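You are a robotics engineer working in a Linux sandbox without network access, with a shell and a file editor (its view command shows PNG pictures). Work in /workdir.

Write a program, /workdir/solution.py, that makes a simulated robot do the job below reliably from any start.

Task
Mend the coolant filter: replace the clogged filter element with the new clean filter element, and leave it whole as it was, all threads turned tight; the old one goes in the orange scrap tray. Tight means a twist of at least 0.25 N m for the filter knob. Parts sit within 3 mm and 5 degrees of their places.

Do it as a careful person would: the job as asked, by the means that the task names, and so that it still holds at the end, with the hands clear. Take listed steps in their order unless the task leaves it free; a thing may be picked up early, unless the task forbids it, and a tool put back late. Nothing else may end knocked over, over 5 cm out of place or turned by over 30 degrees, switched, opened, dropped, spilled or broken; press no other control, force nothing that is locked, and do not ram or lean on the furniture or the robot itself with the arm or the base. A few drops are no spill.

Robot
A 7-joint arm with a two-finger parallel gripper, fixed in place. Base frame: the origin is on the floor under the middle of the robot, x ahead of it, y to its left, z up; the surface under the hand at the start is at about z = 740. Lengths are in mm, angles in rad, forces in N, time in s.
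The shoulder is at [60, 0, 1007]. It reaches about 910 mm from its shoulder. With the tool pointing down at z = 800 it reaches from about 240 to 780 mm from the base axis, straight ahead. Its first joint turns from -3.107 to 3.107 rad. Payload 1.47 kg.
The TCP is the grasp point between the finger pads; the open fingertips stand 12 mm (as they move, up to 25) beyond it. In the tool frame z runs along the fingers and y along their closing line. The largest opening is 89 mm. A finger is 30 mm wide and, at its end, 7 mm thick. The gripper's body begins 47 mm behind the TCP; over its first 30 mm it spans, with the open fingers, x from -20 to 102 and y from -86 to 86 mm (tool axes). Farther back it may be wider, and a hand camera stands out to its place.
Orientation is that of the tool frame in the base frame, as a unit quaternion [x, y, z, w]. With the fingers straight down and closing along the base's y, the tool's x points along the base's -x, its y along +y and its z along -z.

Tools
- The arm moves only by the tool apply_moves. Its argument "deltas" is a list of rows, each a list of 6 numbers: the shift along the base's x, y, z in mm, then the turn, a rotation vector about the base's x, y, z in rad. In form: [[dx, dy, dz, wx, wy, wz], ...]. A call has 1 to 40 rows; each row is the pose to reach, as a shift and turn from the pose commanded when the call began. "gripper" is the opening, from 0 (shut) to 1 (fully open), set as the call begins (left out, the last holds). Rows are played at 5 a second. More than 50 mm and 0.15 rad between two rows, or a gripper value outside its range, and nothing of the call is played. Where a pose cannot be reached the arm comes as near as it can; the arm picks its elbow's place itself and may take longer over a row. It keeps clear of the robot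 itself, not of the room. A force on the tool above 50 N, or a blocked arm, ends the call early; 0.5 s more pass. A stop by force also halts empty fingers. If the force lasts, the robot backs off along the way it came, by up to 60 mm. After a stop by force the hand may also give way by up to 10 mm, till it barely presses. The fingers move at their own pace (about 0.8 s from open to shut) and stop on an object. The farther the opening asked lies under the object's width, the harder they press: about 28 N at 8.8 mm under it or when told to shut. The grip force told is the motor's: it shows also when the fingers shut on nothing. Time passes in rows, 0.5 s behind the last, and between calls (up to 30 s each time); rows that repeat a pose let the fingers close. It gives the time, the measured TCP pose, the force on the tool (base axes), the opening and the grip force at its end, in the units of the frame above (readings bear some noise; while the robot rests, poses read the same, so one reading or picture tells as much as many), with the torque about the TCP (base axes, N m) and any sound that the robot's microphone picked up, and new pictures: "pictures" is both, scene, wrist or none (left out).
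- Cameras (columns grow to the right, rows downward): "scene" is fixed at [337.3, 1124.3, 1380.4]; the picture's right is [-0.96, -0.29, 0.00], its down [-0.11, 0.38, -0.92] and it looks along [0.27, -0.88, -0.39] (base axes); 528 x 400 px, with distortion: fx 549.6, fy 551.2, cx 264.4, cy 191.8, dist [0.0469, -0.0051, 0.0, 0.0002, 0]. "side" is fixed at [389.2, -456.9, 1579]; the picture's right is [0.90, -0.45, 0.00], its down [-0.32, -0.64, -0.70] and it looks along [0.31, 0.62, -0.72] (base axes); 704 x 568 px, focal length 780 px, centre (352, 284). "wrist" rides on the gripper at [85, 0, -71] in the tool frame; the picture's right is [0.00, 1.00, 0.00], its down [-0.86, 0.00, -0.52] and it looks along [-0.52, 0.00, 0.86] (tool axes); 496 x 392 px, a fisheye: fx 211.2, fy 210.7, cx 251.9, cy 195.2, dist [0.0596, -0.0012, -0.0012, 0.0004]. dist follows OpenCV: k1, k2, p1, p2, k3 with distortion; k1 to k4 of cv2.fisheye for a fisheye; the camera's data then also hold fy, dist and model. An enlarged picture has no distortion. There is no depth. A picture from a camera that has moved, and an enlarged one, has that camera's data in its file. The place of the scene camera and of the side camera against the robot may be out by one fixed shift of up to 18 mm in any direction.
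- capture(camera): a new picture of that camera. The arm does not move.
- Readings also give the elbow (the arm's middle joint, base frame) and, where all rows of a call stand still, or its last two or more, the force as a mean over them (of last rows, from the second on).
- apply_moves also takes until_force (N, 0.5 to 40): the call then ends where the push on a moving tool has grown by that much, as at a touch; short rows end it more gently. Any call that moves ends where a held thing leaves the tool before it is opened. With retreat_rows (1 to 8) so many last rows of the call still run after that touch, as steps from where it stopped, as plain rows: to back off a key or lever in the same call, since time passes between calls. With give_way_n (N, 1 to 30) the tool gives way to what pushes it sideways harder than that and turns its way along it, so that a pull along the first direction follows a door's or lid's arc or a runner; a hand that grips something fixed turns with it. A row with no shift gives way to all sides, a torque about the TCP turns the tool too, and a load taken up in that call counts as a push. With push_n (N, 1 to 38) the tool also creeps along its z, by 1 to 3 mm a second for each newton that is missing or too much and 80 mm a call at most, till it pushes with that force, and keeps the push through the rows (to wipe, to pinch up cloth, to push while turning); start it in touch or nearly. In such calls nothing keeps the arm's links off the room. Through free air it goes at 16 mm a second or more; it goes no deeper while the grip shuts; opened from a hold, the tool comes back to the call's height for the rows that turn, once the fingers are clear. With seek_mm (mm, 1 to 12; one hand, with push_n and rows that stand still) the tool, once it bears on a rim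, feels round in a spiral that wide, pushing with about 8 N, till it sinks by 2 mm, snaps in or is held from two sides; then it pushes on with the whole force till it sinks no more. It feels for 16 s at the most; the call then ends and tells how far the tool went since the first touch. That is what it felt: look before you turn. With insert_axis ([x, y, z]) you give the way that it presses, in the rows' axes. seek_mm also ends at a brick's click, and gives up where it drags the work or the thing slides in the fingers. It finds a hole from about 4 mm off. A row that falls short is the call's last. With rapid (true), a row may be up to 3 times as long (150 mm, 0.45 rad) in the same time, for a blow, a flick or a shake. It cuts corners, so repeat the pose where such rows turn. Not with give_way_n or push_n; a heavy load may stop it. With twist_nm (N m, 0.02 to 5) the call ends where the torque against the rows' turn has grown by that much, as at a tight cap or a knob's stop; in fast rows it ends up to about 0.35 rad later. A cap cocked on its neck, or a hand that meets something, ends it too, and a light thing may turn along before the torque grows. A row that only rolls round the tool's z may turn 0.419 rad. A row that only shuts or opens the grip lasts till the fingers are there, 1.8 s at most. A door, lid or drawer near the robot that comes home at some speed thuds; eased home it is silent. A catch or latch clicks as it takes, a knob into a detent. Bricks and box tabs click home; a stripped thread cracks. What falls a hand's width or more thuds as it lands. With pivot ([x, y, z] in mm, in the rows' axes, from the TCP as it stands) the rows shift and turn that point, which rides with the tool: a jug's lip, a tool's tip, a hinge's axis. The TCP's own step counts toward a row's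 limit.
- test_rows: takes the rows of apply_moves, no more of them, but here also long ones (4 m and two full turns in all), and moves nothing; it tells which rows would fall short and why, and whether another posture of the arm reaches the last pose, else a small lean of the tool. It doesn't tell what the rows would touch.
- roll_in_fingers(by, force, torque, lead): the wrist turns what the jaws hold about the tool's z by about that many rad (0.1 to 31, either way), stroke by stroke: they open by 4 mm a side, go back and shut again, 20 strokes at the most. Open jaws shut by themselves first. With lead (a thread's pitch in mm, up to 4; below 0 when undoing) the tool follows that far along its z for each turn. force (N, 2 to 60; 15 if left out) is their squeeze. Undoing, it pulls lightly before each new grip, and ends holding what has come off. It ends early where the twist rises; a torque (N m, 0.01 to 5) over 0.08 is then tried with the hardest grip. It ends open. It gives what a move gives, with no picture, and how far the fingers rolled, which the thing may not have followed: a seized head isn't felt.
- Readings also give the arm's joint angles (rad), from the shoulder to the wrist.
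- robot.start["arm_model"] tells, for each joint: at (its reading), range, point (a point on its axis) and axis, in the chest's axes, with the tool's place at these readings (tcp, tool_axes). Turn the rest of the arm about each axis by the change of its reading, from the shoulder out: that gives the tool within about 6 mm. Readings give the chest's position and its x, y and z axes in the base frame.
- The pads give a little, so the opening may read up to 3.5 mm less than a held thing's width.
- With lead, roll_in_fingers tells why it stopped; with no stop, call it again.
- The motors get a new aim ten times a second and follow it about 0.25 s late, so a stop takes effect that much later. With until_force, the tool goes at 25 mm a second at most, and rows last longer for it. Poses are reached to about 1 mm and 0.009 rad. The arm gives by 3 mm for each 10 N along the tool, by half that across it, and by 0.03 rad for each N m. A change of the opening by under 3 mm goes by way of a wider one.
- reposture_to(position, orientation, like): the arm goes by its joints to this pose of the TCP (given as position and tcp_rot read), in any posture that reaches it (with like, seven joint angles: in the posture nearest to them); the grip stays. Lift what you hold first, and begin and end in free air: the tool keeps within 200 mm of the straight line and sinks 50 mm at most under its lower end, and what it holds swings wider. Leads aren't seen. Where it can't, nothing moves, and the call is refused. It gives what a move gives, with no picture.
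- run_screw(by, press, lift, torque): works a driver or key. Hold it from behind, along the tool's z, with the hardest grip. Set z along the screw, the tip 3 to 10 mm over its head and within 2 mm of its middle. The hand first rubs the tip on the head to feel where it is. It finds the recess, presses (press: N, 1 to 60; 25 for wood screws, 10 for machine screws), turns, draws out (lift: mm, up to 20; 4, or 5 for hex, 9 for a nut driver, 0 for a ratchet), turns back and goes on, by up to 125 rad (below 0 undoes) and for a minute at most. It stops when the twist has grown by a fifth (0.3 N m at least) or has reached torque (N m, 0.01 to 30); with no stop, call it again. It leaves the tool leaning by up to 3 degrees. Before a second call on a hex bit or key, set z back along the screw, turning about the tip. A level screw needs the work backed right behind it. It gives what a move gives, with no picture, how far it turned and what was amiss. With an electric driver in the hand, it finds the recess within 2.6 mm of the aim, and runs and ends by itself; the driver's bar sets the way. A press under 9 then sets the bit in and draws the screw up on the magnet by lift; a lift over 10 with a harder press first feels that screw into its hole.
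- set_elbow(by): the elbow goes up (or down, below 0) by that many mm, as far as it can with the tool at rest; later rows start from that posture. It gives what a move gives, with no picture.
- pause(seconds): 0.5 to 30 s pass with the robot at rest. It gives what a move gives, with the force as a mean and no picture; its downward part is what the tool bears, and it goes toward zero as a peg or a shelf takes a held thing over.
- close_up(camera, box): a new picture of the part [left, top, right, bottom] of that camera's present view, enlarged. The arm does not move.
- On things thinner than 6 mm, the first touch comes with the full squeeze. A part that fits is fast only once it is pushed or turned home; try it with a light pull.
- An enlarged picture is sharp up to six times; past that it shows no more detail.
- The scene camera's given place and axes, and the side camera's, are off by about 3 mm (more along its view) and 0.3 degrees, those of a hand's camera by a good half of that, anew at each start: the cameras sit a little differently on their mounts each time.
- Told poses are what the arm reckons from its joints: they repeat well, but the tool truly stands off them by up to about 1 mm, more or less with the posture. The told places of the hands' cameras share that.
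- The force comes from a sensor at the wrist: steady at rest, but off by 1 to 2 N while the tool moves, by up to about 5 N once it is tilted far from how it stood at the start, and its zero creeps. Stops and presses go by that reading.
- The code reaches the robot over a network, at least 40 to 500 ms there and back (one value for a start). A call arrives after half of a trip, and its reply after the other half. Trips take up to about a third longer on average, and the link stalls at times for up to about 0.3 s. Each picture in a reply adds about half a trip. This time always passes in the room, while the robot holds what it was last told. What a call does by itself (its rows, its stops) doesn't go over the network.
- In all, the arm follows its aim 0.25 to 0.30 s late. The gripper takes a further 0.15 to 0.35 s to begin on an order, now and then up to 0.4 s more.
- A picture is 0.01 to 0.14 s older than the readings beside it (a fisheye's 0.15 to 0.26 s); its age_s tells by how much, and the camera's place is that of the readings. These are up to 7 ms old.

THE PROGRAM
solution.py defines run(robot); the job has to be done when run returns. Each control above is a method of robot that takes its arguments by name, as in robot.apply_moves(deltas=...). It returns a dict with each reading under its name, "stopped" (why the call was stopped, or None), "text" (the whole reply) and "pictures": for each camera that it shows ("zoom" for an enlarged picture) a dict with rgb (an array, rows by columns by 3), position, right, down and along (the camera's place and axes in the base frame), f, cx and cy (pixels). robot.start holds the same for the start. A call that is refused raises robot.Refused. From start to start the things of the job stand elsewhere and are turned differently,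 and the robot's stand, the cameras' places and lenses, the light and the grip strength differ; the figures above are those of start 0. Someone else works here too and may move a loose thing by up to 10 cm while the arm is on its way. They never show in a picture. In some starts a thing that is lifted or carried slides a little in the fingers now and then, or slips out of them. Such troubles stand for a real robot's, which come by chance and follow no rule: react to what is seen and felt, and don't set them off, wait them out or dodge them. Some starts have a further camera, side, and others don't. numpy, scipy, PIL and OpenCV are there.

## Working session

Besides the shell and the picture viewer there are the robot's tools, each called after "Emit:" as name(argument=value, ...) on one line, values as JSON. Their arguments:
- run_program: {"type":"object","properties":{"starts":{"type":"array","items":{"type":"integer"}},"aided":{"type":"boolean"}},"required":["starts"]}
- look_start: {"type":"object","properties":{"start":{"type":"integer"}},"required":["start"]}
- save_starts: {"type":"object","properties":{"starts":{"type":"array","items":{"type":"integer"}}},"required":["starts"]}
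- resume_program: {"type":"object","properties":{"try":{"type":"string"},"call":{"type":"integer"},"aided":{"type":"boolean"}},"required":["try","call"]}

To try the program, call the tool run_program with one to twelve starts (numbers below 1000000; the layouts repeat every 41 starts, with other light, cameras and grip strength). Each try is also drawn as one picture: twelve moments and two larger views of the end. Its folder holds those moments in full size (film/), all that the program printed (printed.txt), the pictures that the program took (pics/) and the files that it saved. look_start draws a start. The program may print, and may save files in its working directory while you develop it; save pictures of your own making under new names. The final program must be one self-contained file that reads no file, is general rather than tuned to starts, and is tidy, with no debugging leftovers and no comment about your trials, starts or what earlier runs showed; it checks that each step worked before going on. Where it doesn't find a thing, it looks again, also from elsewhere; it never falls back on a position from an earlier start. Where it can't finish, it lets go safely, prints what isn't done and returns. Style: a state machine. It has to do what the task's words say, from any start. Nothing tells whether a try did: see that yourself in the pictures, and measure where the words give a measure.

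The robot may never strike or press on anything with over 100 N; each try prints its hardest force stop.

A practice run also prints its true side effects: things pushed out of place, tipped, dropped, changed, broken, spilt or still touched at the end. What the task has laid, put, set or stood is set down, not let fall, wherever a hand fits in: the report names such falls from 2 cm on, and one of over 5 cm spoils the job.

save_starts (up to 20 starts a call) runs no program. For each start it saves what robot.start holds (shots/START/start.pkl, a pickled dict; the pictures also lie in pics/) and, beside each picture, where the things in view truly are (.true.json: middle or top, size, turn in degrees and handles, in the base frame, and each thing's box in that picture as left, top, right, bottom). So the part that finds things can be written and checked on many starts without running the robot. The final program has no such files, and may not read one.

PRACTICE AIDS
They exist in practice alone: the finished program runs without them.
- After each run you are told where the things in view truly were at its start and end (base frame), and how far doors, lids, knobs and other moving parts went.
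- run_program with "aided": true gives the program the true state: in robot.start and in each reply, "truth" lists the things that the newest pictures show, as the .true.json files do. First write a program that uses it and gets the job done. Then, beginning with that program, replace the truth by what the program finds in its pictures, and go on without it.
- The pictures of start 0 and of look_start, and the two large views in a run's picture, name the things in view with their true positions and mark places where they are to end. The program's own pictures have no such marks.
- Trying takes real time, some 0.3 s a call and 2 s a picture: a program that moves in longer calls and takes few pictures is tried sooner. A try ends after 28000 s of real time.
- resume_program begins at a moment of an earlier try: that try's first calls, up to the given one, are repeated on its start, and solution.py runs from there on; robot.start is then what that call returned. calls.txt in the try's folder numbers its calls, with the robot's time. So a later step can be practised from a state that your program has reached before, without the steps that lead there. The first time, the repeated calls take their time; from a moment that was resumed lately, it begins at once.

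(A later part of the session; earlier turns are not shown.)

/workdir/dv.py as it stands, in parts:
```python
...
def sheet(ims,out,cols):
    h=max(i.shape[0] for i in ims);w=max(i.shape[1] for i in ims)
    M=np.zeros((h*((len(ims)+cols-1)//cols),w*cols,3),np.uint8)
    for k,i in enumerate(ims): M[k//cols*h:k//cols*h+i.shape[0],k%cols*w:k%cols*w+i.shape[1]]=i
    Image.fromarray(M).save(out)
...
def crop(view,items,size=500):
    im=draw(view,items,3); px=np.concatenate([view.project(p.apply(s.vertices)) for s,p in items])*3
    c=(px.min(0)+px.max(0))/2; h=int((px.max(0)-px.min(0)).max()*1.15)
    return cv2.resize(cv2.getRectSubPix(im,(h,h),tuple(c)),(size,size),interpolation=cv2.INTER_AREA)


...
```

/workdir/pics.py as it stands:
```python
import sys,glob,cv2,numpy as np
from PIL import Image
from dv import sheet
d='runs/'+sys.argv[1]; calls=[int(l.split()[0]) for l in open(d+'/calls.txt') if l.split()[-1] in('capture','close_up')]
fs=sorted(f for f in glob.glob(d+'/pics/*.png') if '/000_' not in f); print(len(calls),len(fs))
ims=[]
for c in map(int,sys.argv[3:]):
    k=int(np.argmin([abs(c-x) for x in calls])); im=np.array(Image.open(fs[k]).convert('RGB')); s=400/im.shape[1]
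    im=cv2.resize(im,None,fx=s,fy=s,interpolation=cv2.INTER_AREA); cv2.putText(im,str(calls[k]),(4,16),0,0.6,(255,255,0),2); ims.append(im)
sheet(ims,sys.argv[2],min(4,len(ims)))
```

Emit:
run_program(starts=[2079,2080,2081,2082,2083,2084,2085,2086,2087,2088,2089,2090])

```text
start 2079: the program ran to its end; ended at 673 s after 250 calls; force stops 0; side effects: none; picture: runs/041_start2079/film.png
truly, at the start (base frame, mm): clean filter element middle [-14.0, -604.0, 775.0], turned -127.0 degrees; filter bowl middle [180.0, -580.0, 817.0], turned 180.0 degrees; filter knob middle [180.0, -579.0, 873.0], turned 180.0 degrees; orange scrap tray top [413.0, -578.0, 744.0], turned -174.0 degrees
truly, at the end (base frame, mm): clean filter element middle [180.0, -580.0, 811.0], turned -95.0 degrees; filter bowl middle [181.0, -580.0, 817.0], turned -168.0 degrees; filter knob middle [179.0, -579.0, 873.0], turned -149.0 degrees; clogged filter element middle [415.0, -577.0, 779.0], turned -162.0 degrees; orange scrap tray top [413.0, -578.0, 744.0], turned -174.0 degrees
Done: the element is changed, the old one is in the tray, the knob bears 0.43 N m.

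start 2080: the program ran to its end; ended at 644 s after 232 calls; force stops 0; side effects: none; picture: runs/041_start2080/film.png
truly, at the start (base frame, mm): clean filter element middle [593.0, -66.0, 775.0], turned -85.0 degrees; filter bowl middle [730.0, -20.0, 817.0], turned -90.0 degrees; filter knob middle [729.0, -20.0, 873.0], turned -90.0 degrees; orange scrap tray top [677.0, 236.0, 744.0], turned -110.0 degrees
truly, at the end (base frame, mm): clean filter element middle [731.0, -20.0, 811.0], turned -84.0 degrees; filter bowl middle [731.0, -20.0, 817.0], turned -95.0 degrees; filter knob middle [729.0, -21.0, 873.0], turned -33.0 degrees; clogged filter element middle [682.0, 236.0, 779.0], turned -59.0 degrees; orange scrap tray top [677.0, 236.0, 744.0], turned -110.0 degrees
Done: the element is changed, the old one is in the tray, the knob bears 0.51 N m.

start 2081: the program ran to its end; ended at 647 s after 233 calls; force stops 0; side effects: none; picture: runs/041_start2081/film.png
truly, at the start (base frame, mm): clean filter element middle [685.0, -186.0, 775.0], turned 118.0 degrees; filter bowl middle [680.0, 130.0, 817.0], turned -90.0 degrees; filter knob middle [679.0, 130.0, 873.0], turned -90.0 degrees; orange scrap tray top [614.0, 388.0, 744.0], turned -116.0 degrees
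truly, at the end (base frame, mm): clean filter element middle [681.0, 130.0, 811.0], turned 147.0 degrees; filter bowl middle [680.0, 130.0, 817.0], turned -76.0 degrees; filter knob middle [680.0, 129.0, 873.0], turned -20.0 degrees; clogged filter element middle [620.0, 392.0, 779.0], turned -73.0 degrees; orange scrap tray top [614.0, 388.0, 744.0], turned -116.0 degrees
Done: the element is changed, the old one is in the tray, the knob bears 0.42 N m.

start 2082: the program ran to its end; ended at 802 s after 296 calls; force stops 0; side effects: none; picture: runs/041_start2082/film.png
truly, at the start (base frame, mm): clean filter element middle [695.0, -180.0, 775.0], turned 146.0 degrees; filter bowl middle [680.0, -20.0, 817.0], turned -90.0 degrees; filter knob middle [679.0, -20.0, 873.0], turned -90.0 degrees; orange scrap tray top [635.0, 225.0, 744.0], turned -117.0 degrees
truly, at the end (base frame, mm): clean filter element middle [680.0, -19.0, 811.0], turned 167.0 degrees; filter bowl middle [681.0, -20.0, 817.0], turned -93.0 degrees; filter knob middle [679.0, -20.0, 873.0], turned -75.0 degrees; clogged filter element middle [637.0, 224.0, 779.0], turned -58.0 degrees; orange scrap tray top [635.0, 225.0, 744.0], turned -117.0 degrees
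Could not put the clogged element in the scrap tray: the clogged element slipped out of the fingers
Done: the element is changed, the old one is in the tray, the knob bears 0.50 N m.

start 2083: the program ran to its end; ended at 681 s after 234 calls; force stops 0; side effects: none; picture: runs/041_start2083/film.png
truly, at the start (base frame, mm): clean filter element middle [526.0, 66.0, 775.0], turned 73.0 degrees; filter bowl middle [680.0, 130.0, 817.0], turned -90.0 degrees; filter knob middle [679.0, 130.0, 873.0], turned -90.0 degrees; orange scrap tray top [625.0, 404.0, 744.0], turned -52.0 degrees
truly, at the end (base frame, mm): clean filter element middle [680.0, 131.0, 811.0], turned 74.0 degrees; filter bowl middle [680.0, 131.0, 817.0], turned -98.0 degrees; filter knob middle [680.0, 129.0, 873.0], turned -21.0 degrees; clogged filter element middle [624.0, 397.0, 779.0], turned -13.0 degrees; orange scrap tray top [625.0, 404.0, 744.0], turned -52.0 degrees
Done: the element is changed, the old one is in the tray, the knob bears 0.49 N m.

start 2084: the program ran to its end; ended at 664 s after 233 calls; force stops 0; side effects: none; picture: runs/041_start2084/film.png
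truly, at the start (base frame, mm): clean filter element middle [41.0, -685.0, 775.0], turned -82.0 degrees; filter bowl middle [80.0, -580.0, 817.0], turned 180.0 degrees; filter knob middle [80.0, -579.0, 873.0], turned 180.0 degrees; orange scrap tray top [369.0, -562.0, 744.0], turned -143.0 degrees
truly, at the end (base frame, mm): clean filter element middle [80.0, -581.0, 811.0], turned -79.0 degrees; filter bowl middle [80.0, -580.0, 817.0], turned -174.0 degrees; filter knob middle [79.0, -579.0, 873.0], turned -115.0 degrees; clogged filter element middle [373.0, -560.0, 779.0], turned -152.0 degrees; orange scrap tray top [369.0, -562.0, 744.0], turned -143.0 degrees
Done: the element is changed, the old one is in the tray, the knob bears 0.46 N m.

start 2085: the program ran to its end; ended at 685 s after 251 calls; force stops 0; side effects: none; picture: runs/041_start2085/film.png
truly, at the start (base frame, mm): clean filter element middle [637.0, -142.0, 775.0], turned 5.0 degrees; filter bowl middle [680.0, 80.0, 817.0], turned -90.0 degrees; filter knob middle [679.0, 80.0, 873.0], turned -90.0 degrees; orange scrap tray top [687.0, 322.0, 744.0], turned -90.0 degrees
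truly, at the end (base frame, mm): clean filter element middle [680.0, 80.0, 811.0], turned 24.0 degrees; filter bowl middle [680.0, 81.0, 817.0], turned -97.0 degrees; filter knob middle [679.0, 79.0, 873.0], turned -27.0 degrees; clogged filter element middle [661.0, 323.0, 779.0], turned -20.0 degrees; orange scrap tray top [687.0, 322.0, 744.0], turned -90.0 degrees
Done: the element is changed, the old one is in the tray, the knob bears 0.48 N m.

start 2086: the program ran to its end; ended at 721 s after 244 calls; force stops 0; side effects: none; picture: runs/041_start2086/film.png
truly, at the start (base frame, mm): clean filter element middle [430.0, 31.0, 775.0], turned -50.0 degrees; filter bowl middle [630.0, 80.0, 817.0], turned -90.0 degrees; filter knob middle [629.0, 80.0, 873.0], turned -90.0 degrees; orange scrap tray top [565.0, 277.0, 744.0], turned -63.0 degrees
truly, at the end (base frame, mm): clean filter element middle [631.0, 80.0, 811.0], turned -49.0 degrees; filter bowl middle [631.0, 80.0, 817.0], turned -87.0 degrees; filter knob middle [630.0, 79.0, 873.0], turned 13.0 degrees; clogged filter element middle [568.0, 279.0, 779.0], turned -68.0 degrees; orange scrap tray top [565.0, 277.0, 744.0], turned -63.0 degrees
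Done: the element is changed, the old one is in the tray, the knob bears 0.49 N m.

start 2087: the program ran to its end; ended at 737 s after 232 calls; force stops 0; side effects: none; picture: runs/041_start2087/film.png
truly, at the start (base frame, mm): clean filter element middle [539.0, 8.0, 775.0], turned -146.0 degrees; filter bowl middle [680.0, 130.0, 817.0], turned -90.0 degrees; filter knob middle [679.0, 130.0, 873.0], turned -90.0 degrees; orange scrap tray top [746.0, 379.0, 744.0], turned -74.0 degrees
truly, at the end (base frame, mm): clean filter element middle [680.0, 131.0, 811.0], turned -135.0 degrees; filter bowl middle [680.0, 131.0, 817.0], turned -83.0 degrees; filter knob middle [680.0, 129.0, 873.0], turned -22.0 degrees; clogged filter element middle [742.0, 378.0, 779.0], turned -135.0 degrees; orange scrap tray top [746.0, 379.0, 744.0], turned -74.0 degrees
Done: the element is changed, the old one is in the tray, the knob bears 0.47 N m.

start 2088: the program ran to its end; ended at 703 s after 241 calls; force stops 0; side effects: none; picture: runs/041_start2088/film.png
truly, at the start (base frame, mm): clean filter element middle [465.0, 72.0, 775.0], turned -145.0 degrees; filter bowl middle [630.0, 80.0, 817.0], turned -90.0 degrees; filter knob middle [629.0, 80.0, 873.0], turned -90.0 degrees; orange scrap tray top [580.0, 349.0, 744.0], turned -70.0 degrees; scrap tray middle [580.0, 349.0, 757.0], turned -70.0 degrees
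truly, at the end (base frame, mm): clean filter element middle [630.0, 80.0, 811.0], turned -141.0 degrees; filter bowl middle [630.0, 80.0, 817.0], turned -80.0 degrees; filter knob middle [630.0, 79.0, 873.0], turned 17.0 degrees; clogged filter element middle [580.0, 352.0, 779.0], turned -68.0 degrees; orange scrap tray top [580.0, 349.0, 744.0], turned -70.0 degrees
Done: the element is changed, the old one is in the tray, the knob bears 0.42 N m.

start 2089: the program ran to its end; ended at 735 s after 261 calls; force stops 0; side effects: none; picture: runs/041_start2089/film.png
truly, at the start (base frame, mm): clean filter element middle [507.0, -161.0, 775.0], turned 176.0 degrees; filter bowl middle [630.0, -20.0, 817.0], turned -90.0 degrees; filter knob middle [629.0, -20.0, 873.0], turned -90.0 degrees; orange scrap tray top [464.0, 130.0, 744.0], turned -128.0 degrees; scrap tray middle [464.0, 130.0, 757.0], turned -128.0 degrees
truly, at the end (base frame, mm): clean filter element middle [630.0, -20.0, 811.0], turned -170.0 degrees; filter bowl middle [630.0, -20.0, 817.0], turned -77.0 degrees; filter knob middle [629.0, -21.0, 873.0], turned -32.0 degrees; clogged filter element middle [469.0, 130.0, 779.0], turned -78.0 degrees; orange scrap tray top [464.0, 130.0, 744.0], turned -128.0 degrees; scrap tray middle [464.0, 130.0, 757.0], turned -128.0 degrees
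Done: the element is changed, the old one is in the tray, the knob bears 0.43 N m.

start 2090: the program ran to its end; ended at 768 s after 261 calls; force stops 0; side effects: none; picture: runs/041_start2090/film.png
truly, at the start (base frame, mm): clean filter element middle [569.0, -215.0, 775.0], turned 35.0 degrees; filter bowl middle [630.0, 30.0, 817.0], turned -90.0 degrees; filter knob middle [629.0, 30.0, 873.0], turned -90.0 degrees; orange scrap tray top [610.0, 290.0, 744.0], turned -95.0 degrees; scrap tray middle [610.0, 290.0, 757.0], turned -95.0 degrees
truly, at the end (base frame, mm): clean filter element middle [630.0, 29.0, 811.0], turned 36.0 degrees; filter bowl middle [630.0, 30.0, 817.0], turned -89.0 degrees; filter knob middle [630.0, 29.0, 873.0], turned 12.0 degrees; clogged filter element middle [609.0, 291.0, 779.0], turned -64.0 degrees; orange scrap tray top [610.0, 290.0, 744.0], turned -95.0 degrees
Could not fit the clean element: a move was stopped: stopped in row 10: the held thing left the tool; the commanded pose is now the measured one
Done: the element is changed, the old one is in the tray, the knob bears 0.43 N m.
```

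Emit:
run_program(starts=[2091,2092,2093,2094,2095,2096,2097,2098,2099,2100,2101,2102])

```text
start 2091: the program ran to its end; ended at 671 s after 235 calls; force stops 0; side effects: none; picture: runs/042_start2091/film.png
truly, at the start (base frame, mm): clean filter element middle [621.0, 6.0, 775.0], turned 100.0 degrees; filter bowl middle [730.0, 30.0, 817.0], turned -90.0 degrees; filter knob middle [729.0, 30.0, 873.0], turned -90.0 degrees; orange scrap tray top [648.0, 258.0, 744.0], turned -55.0 degrees; scrap tray middle [648.0, 258.0, 757.0], turned -55.0 degrees
truly, at the end (base frame, mm): clean filter element middle [730.0, 31.0, 811.0], turned 101.0 degrees; filter bowl middle [730.0, 31.0, 817.0], turned -83.0 degrees; filter knob middle [729.0, 29.0, 873.0], turned -29.0 degrees; clogged filter element middle [645.0, 256.0, 779.0], turned -66.0 degrees; orange scrap tray top [648.0, 258.0, 744.0], turned -55.0 degrees
Done: the element is changed, the old one is in the tray, the knob bears 0.46 N m.

start 2092: the program ran to its end; ended at 646 s after 237 calls; force stops 0; side effects: none; picture: runs/042_start2092/film.png
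truly, at the start (base frame, mm): clean filter element middle [591.0, 26.0, 775.0], turned 129.0 degrees; filter bowl middle [730.0, 130.0, 817.0], turned -90.0 degrees; filter knob middle [729.0, 130.0, 873.0], turned -90.0 degrees; orange scrap tray top [629.0, 367.0, 744.0], turned -58.0 degrees; scrap tray middle [629.0, 367.0, 757.0], turned -58.0 degrees
truly, at the end (base frame, mm): clean filter element middle [730.0, 130.0, 811.0], turned 145.0 degrees; filter bowl middle [730.0, 131.0, 817.0], turned -93.0 degrees; filter knob middle [730.0, 129.0, 873.0], turned -23.0 degrees; clogged filter element middle [628.0, 369.0, 779.0], turned -71.0 degrees; orange scrap tray top [629.0, 367.0, 744.0], turned -58.0 degrees
Done: the element is changed, the old one is in the tray, the knob bears 0.58 N m.

start 2093: the program ran to its end; ended at 647 s after 234 calls; force stops 0; side effects: none; picture: runs/042_start2093/film.png
truly, at the start (base frame, mm): clean filter element middle [444.0, -83.0, 775.0], turned -170.0 degrees; filter bowl middle [680.0, -20.0, 817.0], turned -90.0 degrees; filter knob middle [679.0, -20.0, 873.0], turned -90.0 degrees; orange scrap tray top [565.0, 181.0, 744.0], turned -99.0 degrees; scrap tray middle [565.0, 181.0, 757.0], turned -99.0 degrees
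truly, at the end (base frame, mm): clean filter element middle [680.0, -20.0, 811.0], turned -160.0 degrees; filter bowl middle [680.0, -20.0, 817.0], turned -84.0 degrees; filter knob middle [679.0, -21.0, 873.0], turned -35.0 degrees; clogged filter element middle [565.0, 177.0, 779.0], turned -74.0 degrees; orange scrap tray top [565.0, 181.0, 744.0], turned -99.0 degrees; scrap tray middle [565.0, 181.0, 757.0], turned -99.0 degrees
Done: the element is changed, the old one is in the tray, the knob bears 0.43 N m.

start 2094: the program ran to its end; ended at 716 s after 244 calls; force stops 0; side effects: none; picture: runs/042_start2094/film.png
truly, at the start (base frame, mm): clean filter element middle [703.0, 88.0, 775.0], turned 47.0 degrees; filter bowl middle [630.0, 30.0, 817.0], turned -90.0 degrees; filter knob middle [629.0, 30.0, 873.0], turned -90.0 degrees; orange scrap tray top [511.0, 286.0, 744.0], turned -80.0 degrees; scrap tray middle [511.0, 286.0, 757.0], turned -80.0 degrees
truly, at the end (base frame, mm): clean filter element middle [631.0, 30.0, 811.0], turned 101.0 degrees; filter bowl middle [630.0, 31.0, 817.0], turned -91.0 degrees; filter knob middle [630.0, 29.0, 873.0], turned 9.0 degrees; clogged filter element middle [513.0, 282.0, 779.0], turned -67.0 degrees; orange scrap tray top [511.0, 286.0, 744.0], turned -80.0 degrees
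Done: the element is changed, the old one is in the tray, the knob bears 0.45 N m.

start 2095: the program ran to its end; ended at 702 s after 234 calls; force stops 0; side effects: none; picture: runs/042_start2095/film.png
truly, at the start (base frame, mm): clean filter element middle [750.0, -208.0, 775.0], turned 173.0 degrees; filter bowl middle [730.0, 30.0, 817.0], turned -90.0 degrees; filter knob middle [729.0, 30.0, 873.0], turned -90.0 degrees; orange scrap tray top [595.0, 271.0, 744.0], turned -126.0 degrees
truly, at the end (base frame, mm): clean filter element middle [731.0, 30.0, 811.0], turned 150.0 degrees; filter bowl middle [731.0, 30.0, 817.0], turned -84.0 degrees; filter knob middle [729.0, 29.0, 873.0], turned -31.0 degrees; clogged filter element middle [597.0, 272.0, 779.0], turned -63.0 degrees; orange scrap tray top [595.0, 271.0, 744.0], turned -126.0 degrees
Done: the element is changed, the old one is in the tray, the knob bears 0.50 N m.

start 2096: the program ran to its end; ended at 775 s after 251 calls; force stops 0; side effects: none; picture: runs/042_start2096/film.png
truly, at the start (base frame, mm): clean filter element middle [489.0, 82.0, 775.0], turned -140.0 degrees; filter bowl middle [630.0, 80.0, 817.0], turned -90.0 degrees; filter knob middle [629.0, 80.0, 873.0], turned -90.0 degrees; orange scrap tray top [645.0, 328.0, 744.0], turned -103.0 degrees
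truly, at the end (base frame, mm): clean filter element middle [630.0, 80.0, 811.0], turned -78.0 degrees; filter bowl middle [630.0, 81.0, 817.0], turned -81.0 degrees; filter knob middle [630.0, 79.0, 873.0], turned 14.0 degrees; clogged filter element middle [652.0, 332.0, 779.0], turned -68.0 degrees; orange scrap tray top [645.0, 328.0, 744.0], turned -103.0 degrees
Done: the element is changed, the old one is in the tray, the knob bears 0.47 N m.

start 2097: the program ran to its end; ended at 683 s after 240 calls; force stops 0; side effects: none; picture: runs/042_start2097/film.png
truly, at the start (base frame, mm): clean filter element middle [692.0, -54.0, 775.0], turned 111.0 degrees; filter bowl middle [630.0, 130.0, 817.0], turned -90.0 degrees; filter knob middle [629.0, 130.0, 873.0], turned -90.0 degrees; orange scrap tray top [586.0, 370.0, 744.0], turned -116.0 degrees
truly, at the end (base frame, mm): clean filter element middle [630.0, 130.0, 811.0], turned 121.0 degrees; filter bowl middle [630.0, 131.0, 817.0], turned -86.0 degrees; filter knob middle [630.0, 129.0, 873.0], turned -16.0 degrees; clogged filter element middle [588.0, 372.0, 779.0], turned -74.0 degrees; orange scrap tray top [586.0, 370.0, 744.0], turned -116.0 degrees
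Done: the element is changed, the old one is in the tray, the knob bears 0.44 N m.

start 2098: the program ran to its end; ended at 691 s after 256 calls; force stops 0; side effects: none; picture: runs/042_start2098/film.png
truly, at the start (base frame, mm): clean filter element middle [460.0, 59.0, 775.0], turned -159.0 degrees; filter bowl middle [630.0, 130.0, 817.0], turned -90.0 degrees; filter knob middle [629.0, 130.0, 873.0], turned -90.0 degrees; orange scrap tray top [614.0, 378.0, 744.0], turned -80.0 degrees
truly, at the end (base frame, mm): clean filter element middle [630.0, 130.0, 811.0], turned -152.0 degrees; filter bowl middle [629.0, 130.0, 817.0], turned -92.0 degrees; filter knob middle [630.0, 129.0, 873.0], turned 17.0 degrees; clogged filter element middle [614.0, 380.0, 779.0], turned -74.0 degrees; orange scrap tray top [614.0, 378.0, 744.0], turned -80.0 degrees
Could not put the clogged element in the scrap tray: the clogged element slipped out of the fingers
Done: the element is changed, the old one is in the tray, the knob bears 0.44 N m.

start 2099: the program ran to its end; ended at 683 s after 234 calls; force stops 0; side effects: none; picture: runs/042_start2099/film.png
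truly, at the start (base frame, mm): clean filter element middle [644.0, -111.0, 775.0], turned 95.0 degrees; filter bowl middle [730.0, -20.0, 817.0], turned -90.0 degrees; filter knob middle [729.0, -20.0, 873.0], turned -90.0 degrees; orange scrap tray top [607.0, 224.0, 744.0], turned -85.0 degrees; scrap tray middle [607.0, 224.0, 757.0], turned -85.0 degrees
truly, at the end (base frame, mm): clean filter element middle [730.0, -21.0, 811.0], turned 103.0 degrees; filter bowl middle [730.0, -19.0, 817.0], turned -77.0 degrees; filter knob middle [729.0, -21.0, 873.0], turned -36.0 degrees; clogged filter element middle [609.0, 221.0, 779.0], turned -53.0 degrees; orange scrap tray top [607.0, 224.0, 744.0], turned -85.0 degrees
Done: the element is changed, the old one is in the tray, the knob bears 0.49 N m.

start 2100: the program ran to its end; ended at 757 s after 252 calls; force stops 0; side effects: none; picture: runs/042_start2100/film.png
truly, at the start (base frame, mm): clean filter element middle [704.0, -123.0, 775.0], turned -150.0 degrees; filter bowl middle [680.0, 130.0, 817.0], turned -90.0 degrees; filter knob middle [679.0, 130.0, 873.0], turned -90.0 degrees; orange scrap tray top [564.0, 311.0, 744.0], turned -118.0 degrees
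truly, at the end (base frame, mm): clean filter element middle [680.0, 130.0, 811.0], turned -117.0 degrees; filter bowl middle [680.0, 130.0, 817.0], turned -75.0 degrees; filter knob middle [679.0, 129.0, 873.0], turned -58.0 degrees; clogged filter element middle [565.0, 312.0, 779.0], turned -72.0 degrees; orange scrap tray top [564.0, 311.0, 744.0], turned -118.0 degrees
Could not fit the clean element: the clean element is not between the fingers
Done: the element is changed, the old one is in the tray, the knob bears 0.44 N m.

start 2101: the program ran to its end; ended at 830 s after 259 calls; force stops 0; side effects: none; picture: runs/042_start2101/film.png
truly, at the start (base frame, mm): clean filter element middle [583.0, -34.0, 775.0], turned -152.0 degrees; filter bowl middle [630.0, 130.0, 817.0], turned -90.0 degrees; filter knob middle [629.0, 130.0, 873.0], turned -90.0 degrees; orange scrap tray top [487.0, 233.0, 744.0], turned -125.0 degrees
truly, at the end (base frame, mm): clean filter element middle [629.0, 130.0, 811.0], turned -144.0 degrees; filter bowl middle [629.0, 130.0, 817.0], turned -84.0 degrees; filter knob middle [630.0, 129.0, 873.0], turned 19.0 degrees; clogged filter element middle [486.0, 234.0, 779.0], turned -74.0 degrees; orange scrap tray top [487.0, 233.0, 744.0], turned -125.0 degrees; scrap tray middle [487.0, 233.0, 757.0], turned -125.0 degrees
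Could not start the knob on its thread: the knob's thread has not caught
Could not start the knob on its thread: the knob has shifted in the fingers
Done: the element is changed, the old one is in the tray, the knob bears 0.47 N m.

start 2102: the program ran to its end; ended at 734 s after 254 calls; force stops 0; side effects: none; picture: runs/042_start2102/film.png
truly, at the start (base frame, mm): clean filter element middle [644.0, -45.0, 775.0], turned -89.0 degrees; filter bowl middle [630.0, 130.0, 817.0], turned -90.0 degrees; filter knob middle [629.0, 130.0, 873.0], turned -90.0 degrees; orange scrap tray top [515.0, 335.0, 744.0], turned -115.0 degrees
truly, at the end (base frame, mm): clean filter element middle [630.0, 130.0, 811.0], turned -64.0 degrees; filter bowl middle [630.0, 131.0, 817.0], turned -83.0 degrees; filter knob middle [630.0, 129.0, 873.0], turned -13.0 degrees; clogged filter element middle [516.0, 336.0, 779.0], turned -76.0 degrees; orange scrap tray top [515.0, 335.0, 744.0], turned -115.0 degrees
Could not put the clogged element in the scrap tray: the clogged element slipped out of the fingers
Done: the element is changed, the old one is in the tray, the knob bears 0.43 N m.
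```

Emit:
run_program(starts=[2103,2104,2105,2106,2107,2108,2109,2110,2111,2112,2113,2114])

```text
start 2103: the program ran to its end; ended at 678 s after 253 calls; force stops 0; side effects: none; picture: runs/043_start2103/film.png
truly, at the start (base frame, mm): clean filter element middle [607.0, 30.0, 775.0], turned -4.0 degrees; filter bowl middle [730.0, 30.0, 817.0], turned -90.0 degrees; filter knob middle [729.0, 30.0, 873.0], turned -90.0 degrees; orange scrap tray top [626.0, 197.0, 744.0], turned -122.0 degrees
truly, at the end (base frame, mm): clean filter element middle [730.0, 31.0, 811.0], turned -7.0 degrees; filter bowl middle [731.0, 30.0, 817.0], turned -91.0 degrees; filter knob middle [729.0, 29.0, 873.0], turned -30.0 degrees; clogged filter element middle [629.0, 195.0, 779.0], turned -92.0 degrees; orange scrap tray top [626.0, 197.0, 744.0], turned -122.0 degrees
Could not put the clogged element in the scrap tray: the clogged element slipped out of the fingers
Done: the element is changed, the old one is in the tray, the knob bears 0.49 N m.

start 2104: the program ran to its end; ended at 841 s after 263 calls; force stops 0; side effects: none; picture: runs/043_start2104/film.png
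truly, at the start (base frame, mm): clean filter element middle [439.0, -93.0, 775.0], turned 28.0 degrees; filter bowl middle [630.0, 80.0, 817.0], turned -90.0 degrees; filter knob middle [629.0, 80.0, 873.0], turned -90.0 degrees; orange scrap tray top [562.0, 290.0, 744.0], turned -55.0 degrees; scrap tray middle [562.0, 290.0, 757.0], turned -55.0 degrees
truly, at the end (base frame, mm): clean filter element middle [630.0, 80.0, 811.0], turned 53.0 degrees; filter bowl middle [630.0, 80.0, 817.0], turned -89.0 degrees; filter knob middle [630.0, 79.0, 873.0], turned 15.0 degrees; clogged filter element middle [562.0, 293.0, 779.0], turned -68.0 degrees; orange scrap tray top [562.0, 290.0, 744.0], turned -55.0 degrees
Could not fit the clean element: a move was stopped: stopped in row 8: the held thing left the tool; the commanded pose is now the measured one
Done: the element is changed, the old one is in the tray, the knob bears 0.50 N m.

start 2105: the program ran to its end; ended at 630 s after 232 calls; force stops 0; side effects: none; picture: runs/043_start2105/film.png
truly, at the start (base frame, mm): clean filter element middle [646.0, -67.0, 775.0], turned -127.0 degrees; filter bowl middle [680.0, 80.0, 817.0], turned -90.0 degrees; filter knob middle [679.0, 80.0, 873.0], turned -90.0 degrees; orange scrap tray top [621.0, 339.0, 744.0], turned -95.0 degrees
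truly, at the end (base frame, mm): clean filter element middle [680.0, 81.0, 811.0], turned -107.0 degrees; filter bowl middle [680.0, 80.0, 817.0], turned -98.0 degrees; filter knob middle [679.0, 79.0, 873.0], turned -25.0 degrees; clogged filter element middle [628.0, 329.0, 779.0], turned -70.0 degrees; orange scrap tray top [621.0, 339.0, 744.0], turned -95.0 degrees
Done: the element is changed, the old one is in the tray, the knob bears 0.47 N m.

start 2106: the program ran to its end; ended at 838 s after 260 calls; force stops 0; side effects: none; picture: runs/043_start2106/film.png
truly, at the start (base frame, mm): clean filter element middle [566.0, -49.0, 775.0], turned 84.0 degrees; filter bowl middle [630.0, 130.0, 817.0], turned -90.0 degrees; filter knob middle [629.0, 130.0, 873.0], turned -90.0 degrees; orange scrap tray top [456.0, 244.0, 744.0], turned -102.0 degrees
truly, at the end (base frame, mm): clean filter element middle [630.0, 131.0, 811.0], turned 98.0 degrees; filter bowl middle [630.0, 131.0, 817.0], turned -86.0 degrees; filter knob middle [630.0, 129.0, 873.0], turned 17.0 degrees; clogged filter element middle [458.0, 242.0, 779.0], turned -74.0 degrees; orange scrap tray top [456.0, 244.0, 744.0], turned -102.0 degrees; scrap tray middle [456.0, 244.0, 757.0], turned -102.0 degrees
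Could not start the knob on its thread: the fingers have not closed on the knob, or on more than it
Done: the element is changed, the old one is in the tray, the knob bears 0.49 N m.

start 2107: the program ran to its end; ended at 674 s after 252 calls; force stops 0; side effects: none; picture: runs/043_start2107/film.png
truly, at the start (base frame, mm): clean filter element middle [814.0, -49.0, 775.0], turned -139.0 degrees; filter bowl middle [680.0, -20.0, 817.0], turned -90.0 degrees; filter knob middle [679.0, -20.0, 873.0], turned -90.0 degrees; orange scrap tray top [556.0, 201.0, 744.0], turned -128.0 degrees
truly, at the end (base frame, mm): clean filter element middle [681.0, -20.0, 811.0], turned 161.0 degrees; filter bowl middle [681.0, -20.0, 817.0], turned -84.0 degrees; filter knob middle [679.0, -21.0, 873.0], turned -29.0 degrees; clogged filter element middle [556.0, 203.0, 779.0], turned -59.0 degrees; orange scrap tray top [556.0, 201.0, 744.0], turned -128.0 degrees; scrap tray middle [556.0, 201.0, 757.0], turned -128.0 degrees
Done: the element is changed, the old one is in the tray, the knob bears 0.43 N m.

start 2108: the program ran to its end; ended at 699 s after 263 calls; force stops 0; side effects: none; picture: runs/043_start2108/film.png
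truly, at the start (base frame, mm): clean filter element middle [557.0, 164.0, 775.0], turned 71.0 degrees; filter bowl middle [680.0, 80.0, 817.0], turned -90.0 degrees; filter knob middle [679.0, 80.0, 873.0], turned -90.0 degrees; orange scrap tray top [666.0, 289.0, 744.0], turned -91.0 degrees
truly, at the end (base frame, mm): clean filter element middle [680.0, 80.0, 811.0], turned 60.0 degrees; filter bowl middle [680.0, 80.0, 817.0], turned -97.0 degrees; filter knob middle [679.0, 79.0, 873.0], turned -27.0 degrees; clogged filter element middle [664.0, 293.0, 766.0], turned 50.0 degrees; orange scrap tray top [666.0, 291.0, 744.0], turned -91.0 degrees
Could not put the clogged element in the scrap tray: the clogged element slipped out of the fingers
Done: the element is changed, the old one is in the tray, the knob bears 0.54 N m.

start 2109: the program ran to its end; ended at 744 s after 250 calls; force stops 0; side effects: none; picture: runs/043_start2109/film.png
truly, at the start (base frame, mm): clean filter element middle [485.0, -239.0, 775.0], turned 54.0 degrees; filter bowl middle [630.0, -20.0, 817.0], turned -90.0 degrees; filter knob middle [629.0, -20.0, 873.0], turned -90.0 degrees; orange scrap tray top [498.0, 225.0, 744.0], turned -107.0 degrees
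truly, at the end (base frame, mm): clean filter element middle [631.0, -20.0, 811.0], turned 81.0 degrees; filter bowl middle [631.0, -20.0, 817.0], turned -79.0 degrees; filter knob middle [630.0, -21.0, 873.0], turned 5.0 degrees; clogged filter element middle [499.0, 228.0, 779.0], turned -57.0 degrees; orange scrap tray top [498.0, 225.0, 744.0], turned -107.0 degrees; scrap tray middle [498.0, 225.0, 757.0], turned -107.0 degrees
Done: the element is changed, the old one is in the tray, the knob bears 0.53 N m.

start 2110: the program ran to its end; ended at 674 s after 246 calls; force stops 0; side effects: none; picture: runs/043_start2110/film.png
truly, at the start (base frame, mm): clean filter element middle [680.0, -100.0, 775.0], turned 162.0 degrees; filter bowl middle [730.0, 80.0, 817.0], turned -90.0 degrees; filter knob middle [729.0, 80.0, 873.0], turned -90.0 degrees; orange scrap tray top [612.0, 258.0, 744.0], turned -69.0 degrees; scrap tray middle [612.0, 258.0, 757.0], turned -69.0 degrees
truly, at the end (base frame, mm): clean filter element middle [730.0, 80.0, 811.0], turned 180.0 degrees; filter bowl middle [729.0, 80.0, 817.0], turned -100.0 degrees; filter knob middle [729.0, 79.0, 873.0], turned -27.0 degrees; clogged filter element middle [613.0, 258.0, 779.0], turned -68.0 degrees; orange scrap tray top [612.0, 258.0, 744.0], turned -69.0 degrees
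Done: the element is changed, the old one is in the tray, the knob bears 0.49 N m.

start 2111: the program ran to its end; ended at 679 s after 248 calls; force stops 0; side effects: cf bowl on the floor; picture: runs/043_start2111/film.png
truly, at the start (base frame, mm): clean filter element middle [597.0, 90.0, 775.0], turned -32.0 degrees; filter bowl middle [730.0, 130.0, 817.0], turned -90.0 degrees; filter knob middle [729.0, 130.0, 873.0], turned -90.0 degrees; orange scrap tray top [572.0, 255.0, 744.0], turned -122.0 degrees
truly, at the end (base frame, mm): clean filter element middle [593.0, 94.0, 775.0], turned -24.0 degrees; filter bowl middle [396.0, 185.0, 41.0], turned -85.0 degrees; filter knob middle [482.0, 97.0, 755.0], turned 69.0 degrees; clogged filter element middle [730.0, 130.0, 811.0], turned -90.0 degrees; orange scrap tray top [572.0, 255.0, 744.0], turned -122.0 degrees; scrap tray middle [572.0, 255.0, 757.0], turned -122.0 degrees
Could not lift off the bowl: a move was stopped: stopped in row 11: the held thing left the tool; the commanded pose is now the measured one
Could not lift off the bowl: the bowl is nowhere to be seen
Could not lift off the bowl: the bowl is nowhere to be seen
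Could not lift off the bowl: the bowl is nowhere to be seen
Not done: lift off the bowl; put the clogged element in the scrap tray; fit the clean element; put the bowl back; start the knob on its thread; screw the knob down; make sure that the knob is tight; look the work over

start 2112: the program ran to its end; ended at 806 s after 276 calls; force stops 0; side effects: none; picture: runs/043_start2112/film.png
truly, at the start (base frame, mm): clean filter element middle [575.0, -141.0, 775.0], turned -180.0 degrees; filter bowl middle [730.0, -20.0, 817.0], turned -90.0 degrees; filter knob middle [729.0, -20.0, 873.0], turned -90.0 degrees; orange scrap tray top [608.0, 81.0, 744.0], turned -98.0 degrees
truly, at the end (base frame, mm): clean filter element middle [731.0, -20.0, 811.0], turned -165.0 degrees; filter bowl middle [731.0, -20.0, 817.0], turned -99.0 degrees; filter knob middle [731.0, -20.0, 873.0], turned 92.0 degrees; clogged filter element middle [609.0, 83.0, 779.0], turned -78.0 degrees; orange scrap tray top [608.0, 81.0, 744.0], turned -98.0 degrees; scrap tray middle [608.0, 81.0, 757.0], turned -98.0 degrees
Could not start the knob on its thread: the fingers have not closed on the knob, or on more than it
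Could not start the knob on its thread: the arm fell short of a pose
Done: the element is changed, the old one is in the tray, the knob bears 0.49 N m.

start 2113: the program ran to its end; ended at 816 s after 265 calls; force stops 0; side effects: none; picture: runs/043_start2113/film.png
truly, at the start (base frame, mm): clean filter element middle [656.0, -23.0, 775.0], turned 150.0 degrees; filter bowl middle [630.0, 130.0, 817.0], turned -90.0 degrees; filter knob middle [629.0, 130.0, 873.0], turned -90.0 degrees; orange scrap tray top [498.0, 310.0, 744.0], turned -60.0 degrees; scrap tray middle [498.0, 310.0, 757.0], turned -60.0 degrees
truly, at the end (base frame, mm): clean filter element middle [630.0, 130.0, 811.0], turned 175.0 degrees; filter bowl middle [630.0, 130.0, 817.0], turned -86.0 degrees; filter knob middle [630.0, 129.0, 873.0], turned -18.0 degrees; clogged filter element middle [501.0, 314.0, 779.0], turned -76.0 degrees; orange scrap tray top [498.0, 310.0, 744.0], turned -60.0 degrees
Done: the element is changed, the old one is in the tray, the knob bears 0.51 N m.

start 2114: the program ran to its end; ended at 697 s after 236 calls; force stops 0; side effects: none; picture: runs/043_start2114/film.png
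truly, at the start (base frame, mm): clean filter element middle [639.0, -224.0, 775.0], turned -79.0 degrees; filter bowl middle [680.0, 30.0, 817.0], turned -90.0 degrees; filter knob middle [679.0, 30.0, 873.0], turned -90.0 degrees; orange scrap tray top [705.0, 234.0, 744.0], turned -68.0 degrees
truly, at the end (base frame, mm): clean filter element middle [680.0, 30.0, 811.0], turned -59.0 degrees; filter bowl middle [680.0, 31.0, 817.0], turned -95.0 degrees; filter knob middle [679.0, 29.0, 873.0], turned -31.0 degrees; clogged filter element middle [705.0, 237.0, 779.0], turned -63.0 degrees; orange scrap tray top [705.0, 234.0, 744.0], turned -68.0 degrees
Done: the element is changed, the old one is in the tray, the knob bears 0.46 N m.
```

View /workdir/runs/043_start2111/film.png

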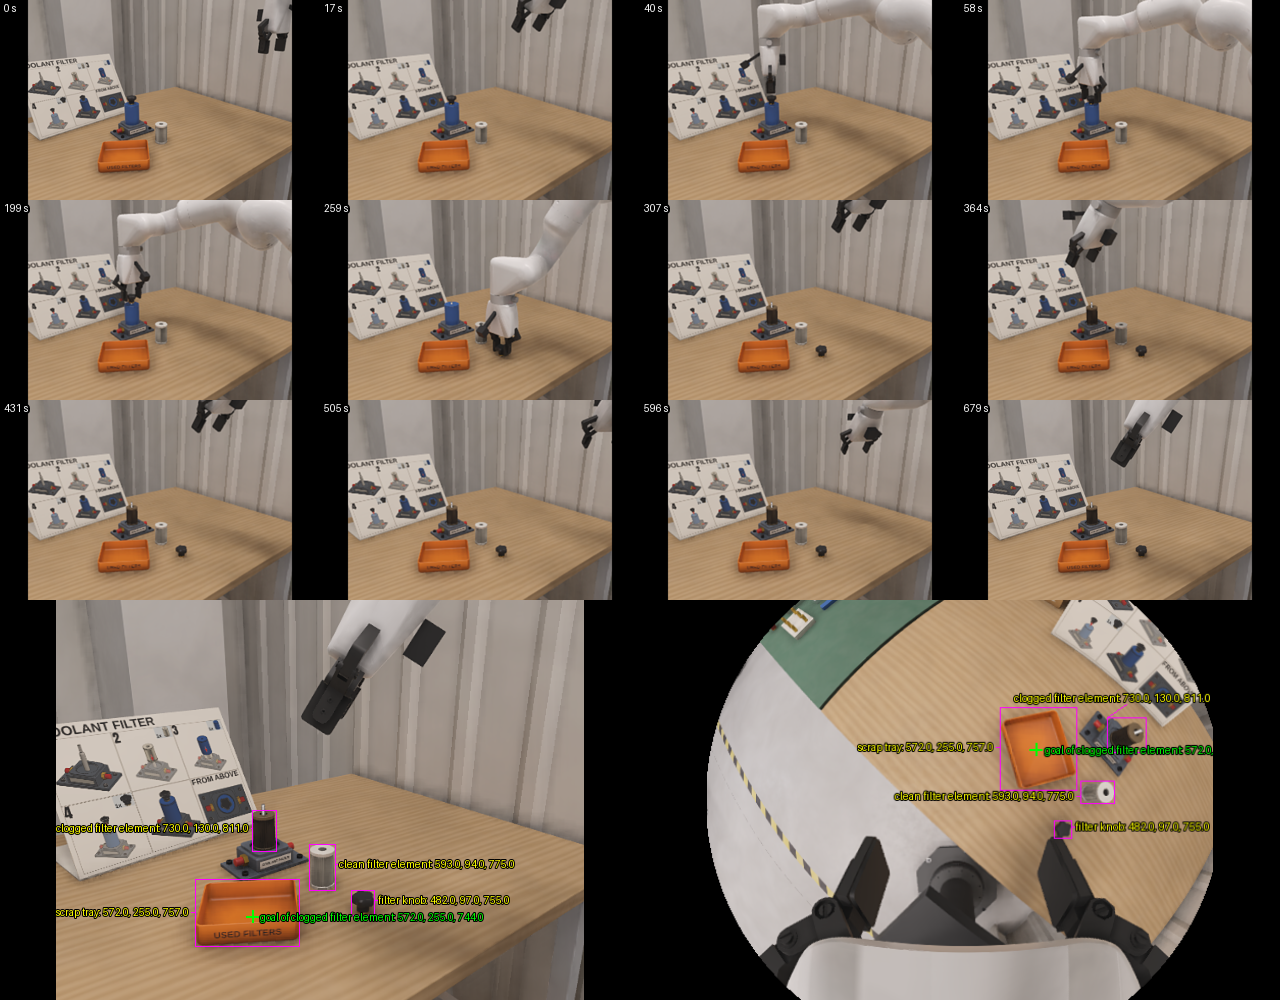

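```bash
cd /workdir && sed -n 55,100p runs/043_start2111/calls.txt | tr '\n' ';'
```

```text
55 252.9 s capture;56 255.6 s apply_moves;57 255.8 s close_up;58 259.2 s apply_moves;59 261.2 s apply_moves;60 262.7 s apply_moves;61 264.5 s apply_moves;62 266.7 s apply_moves;63 267.0 s close_up;64 269.4 s apply_moves;65 272.2 s apply_moves;66 273.4 s apply_moves;67 273.6 s close_up;68 275.3 s apply_moves;69 278.7 s apply_moves;70 279.0 s close_up;71 281.3 s apply_moves;72 286.9 s apply_moves;73 287.1 s close_up;74 290.6 s apply_moves;75 292.0 s apply_moves;76 293.8 s apply_moves;77 295.0 s apply_moves;78 299.2 s apply_moves;79 300.4 s apply_moves;80 300.6 s capture;81 301.8 s close_up;82 303.7 s close_up;83 307.1 s close_up;84 309.1 s close_up;85 311.1 s close_up;86 313.1 s close_up;87 315.1 s close_up;88 317.8 s close_up;89 325.2 s apply_moves;90 326.4 s apply_moves;91 326.7 s capture;92 328.0 s close_up;93 330.0 s close_up;94 333.5 s close_up;95 335.9 s close_up;96 338.6 s close_up;97 340.9 s close_up;98 344.8 s close_up;99 347.5 s close_up;100 352.7 s apply_moves;
```

```bash
cd /workdir && for r in 043_start2106 043_start2112; do awk '$NF=="close_up"||$NF=="capture"{printf "%s%s ",$1,($NF=="capture"?"W":"")}' runs/$r/calls.txt | cut -c120-; echo; done
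```

```text
 129 132 141 144 148 151 155 158 167 170 174 177 184W 185 188 192 195 199 202 207 214 218 227 234 236 241 256 259W 260 

 123 132 135 139 142 146 149 158 161 165 168 175W 176 179 181 184 188 191 196 208 214 216 221 228 232 240 247 249 254 272 275W 276 
```

```bash
cd /workdir && python3 pics.py 043_start2106 v_a.png 174 177 184 185 && python3 pics.py 043_start2112 v_b.png 165 168 175 176 179 181 184 188 && python3 -c "
from dv import *
sheet([np.array(Image.open(f)) for f in ('v_b.png','v_a.png')],'v_c.png',1)
im=Image.open('v_c.png'); im.crop((0,0,1600,1200)).save('v_c.png')"
```

```text
64 64
68 68
```

View /workdir/v_c.png

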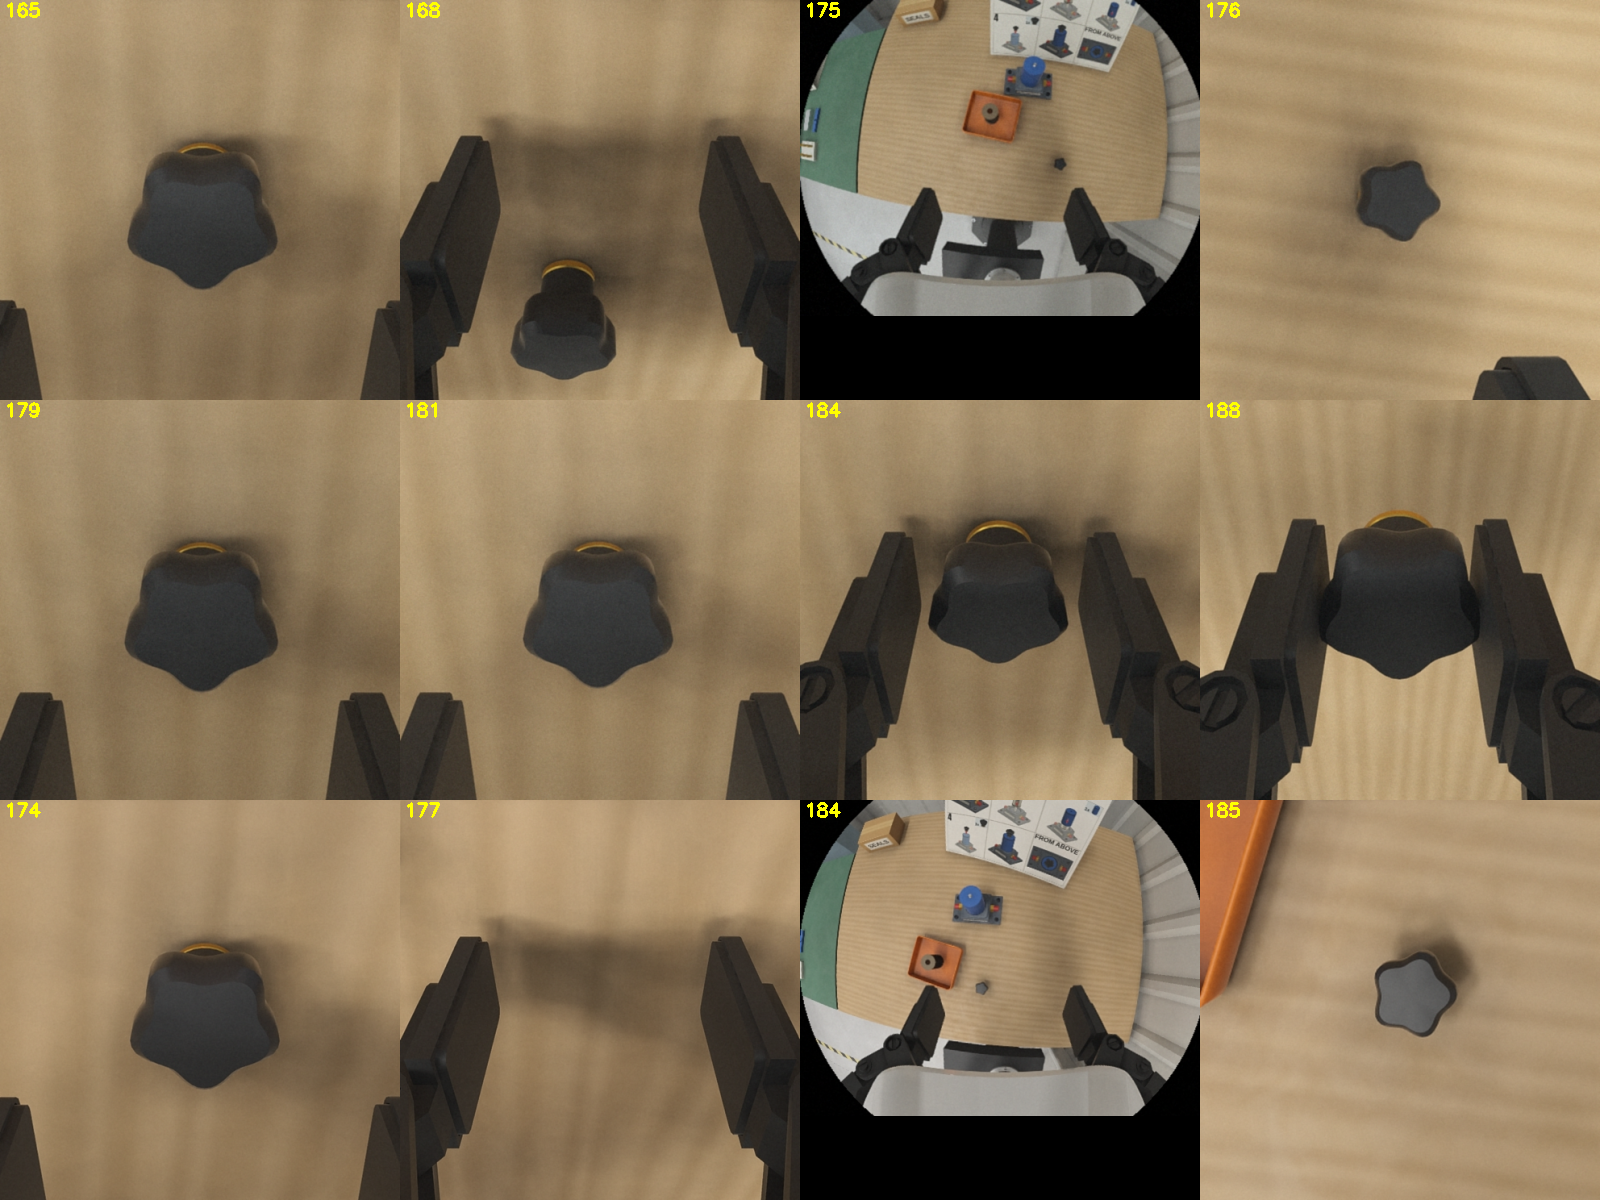

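```bash
cd /workdir && cmp solution.py fallback_041.py && awk 'length>120' solution.py | wc -l; grep -n -i "open(\|truth\|pickle\|debug\|trial\|TODO" solution.py; grep -n "print(" solution.py; grep -n "^import\|^from" solution.py
```

```text
0
1605:                print(f"Could not {state.value}: {trouble}")
1747:        print(f"Done: the element is changed, the old one is in the tray, the knob bears {self.knob_twist:.2f} N m.")
1764:        print("Not done: " + "; ".join(step.value for step in STEPS[STEPS.index(self.step):]))
9:from collections import Counter, namedtuple
10:from contextlib import suppress
11:from enum import Enum
12:from functools import cached_property
13:from itertools import product
15:import cv2
16:import numpy as np
17:from scipy import ndimage
18:from scipy.spatial.distance import cdist
19:from scipy.spatial.transform import Rotation
```

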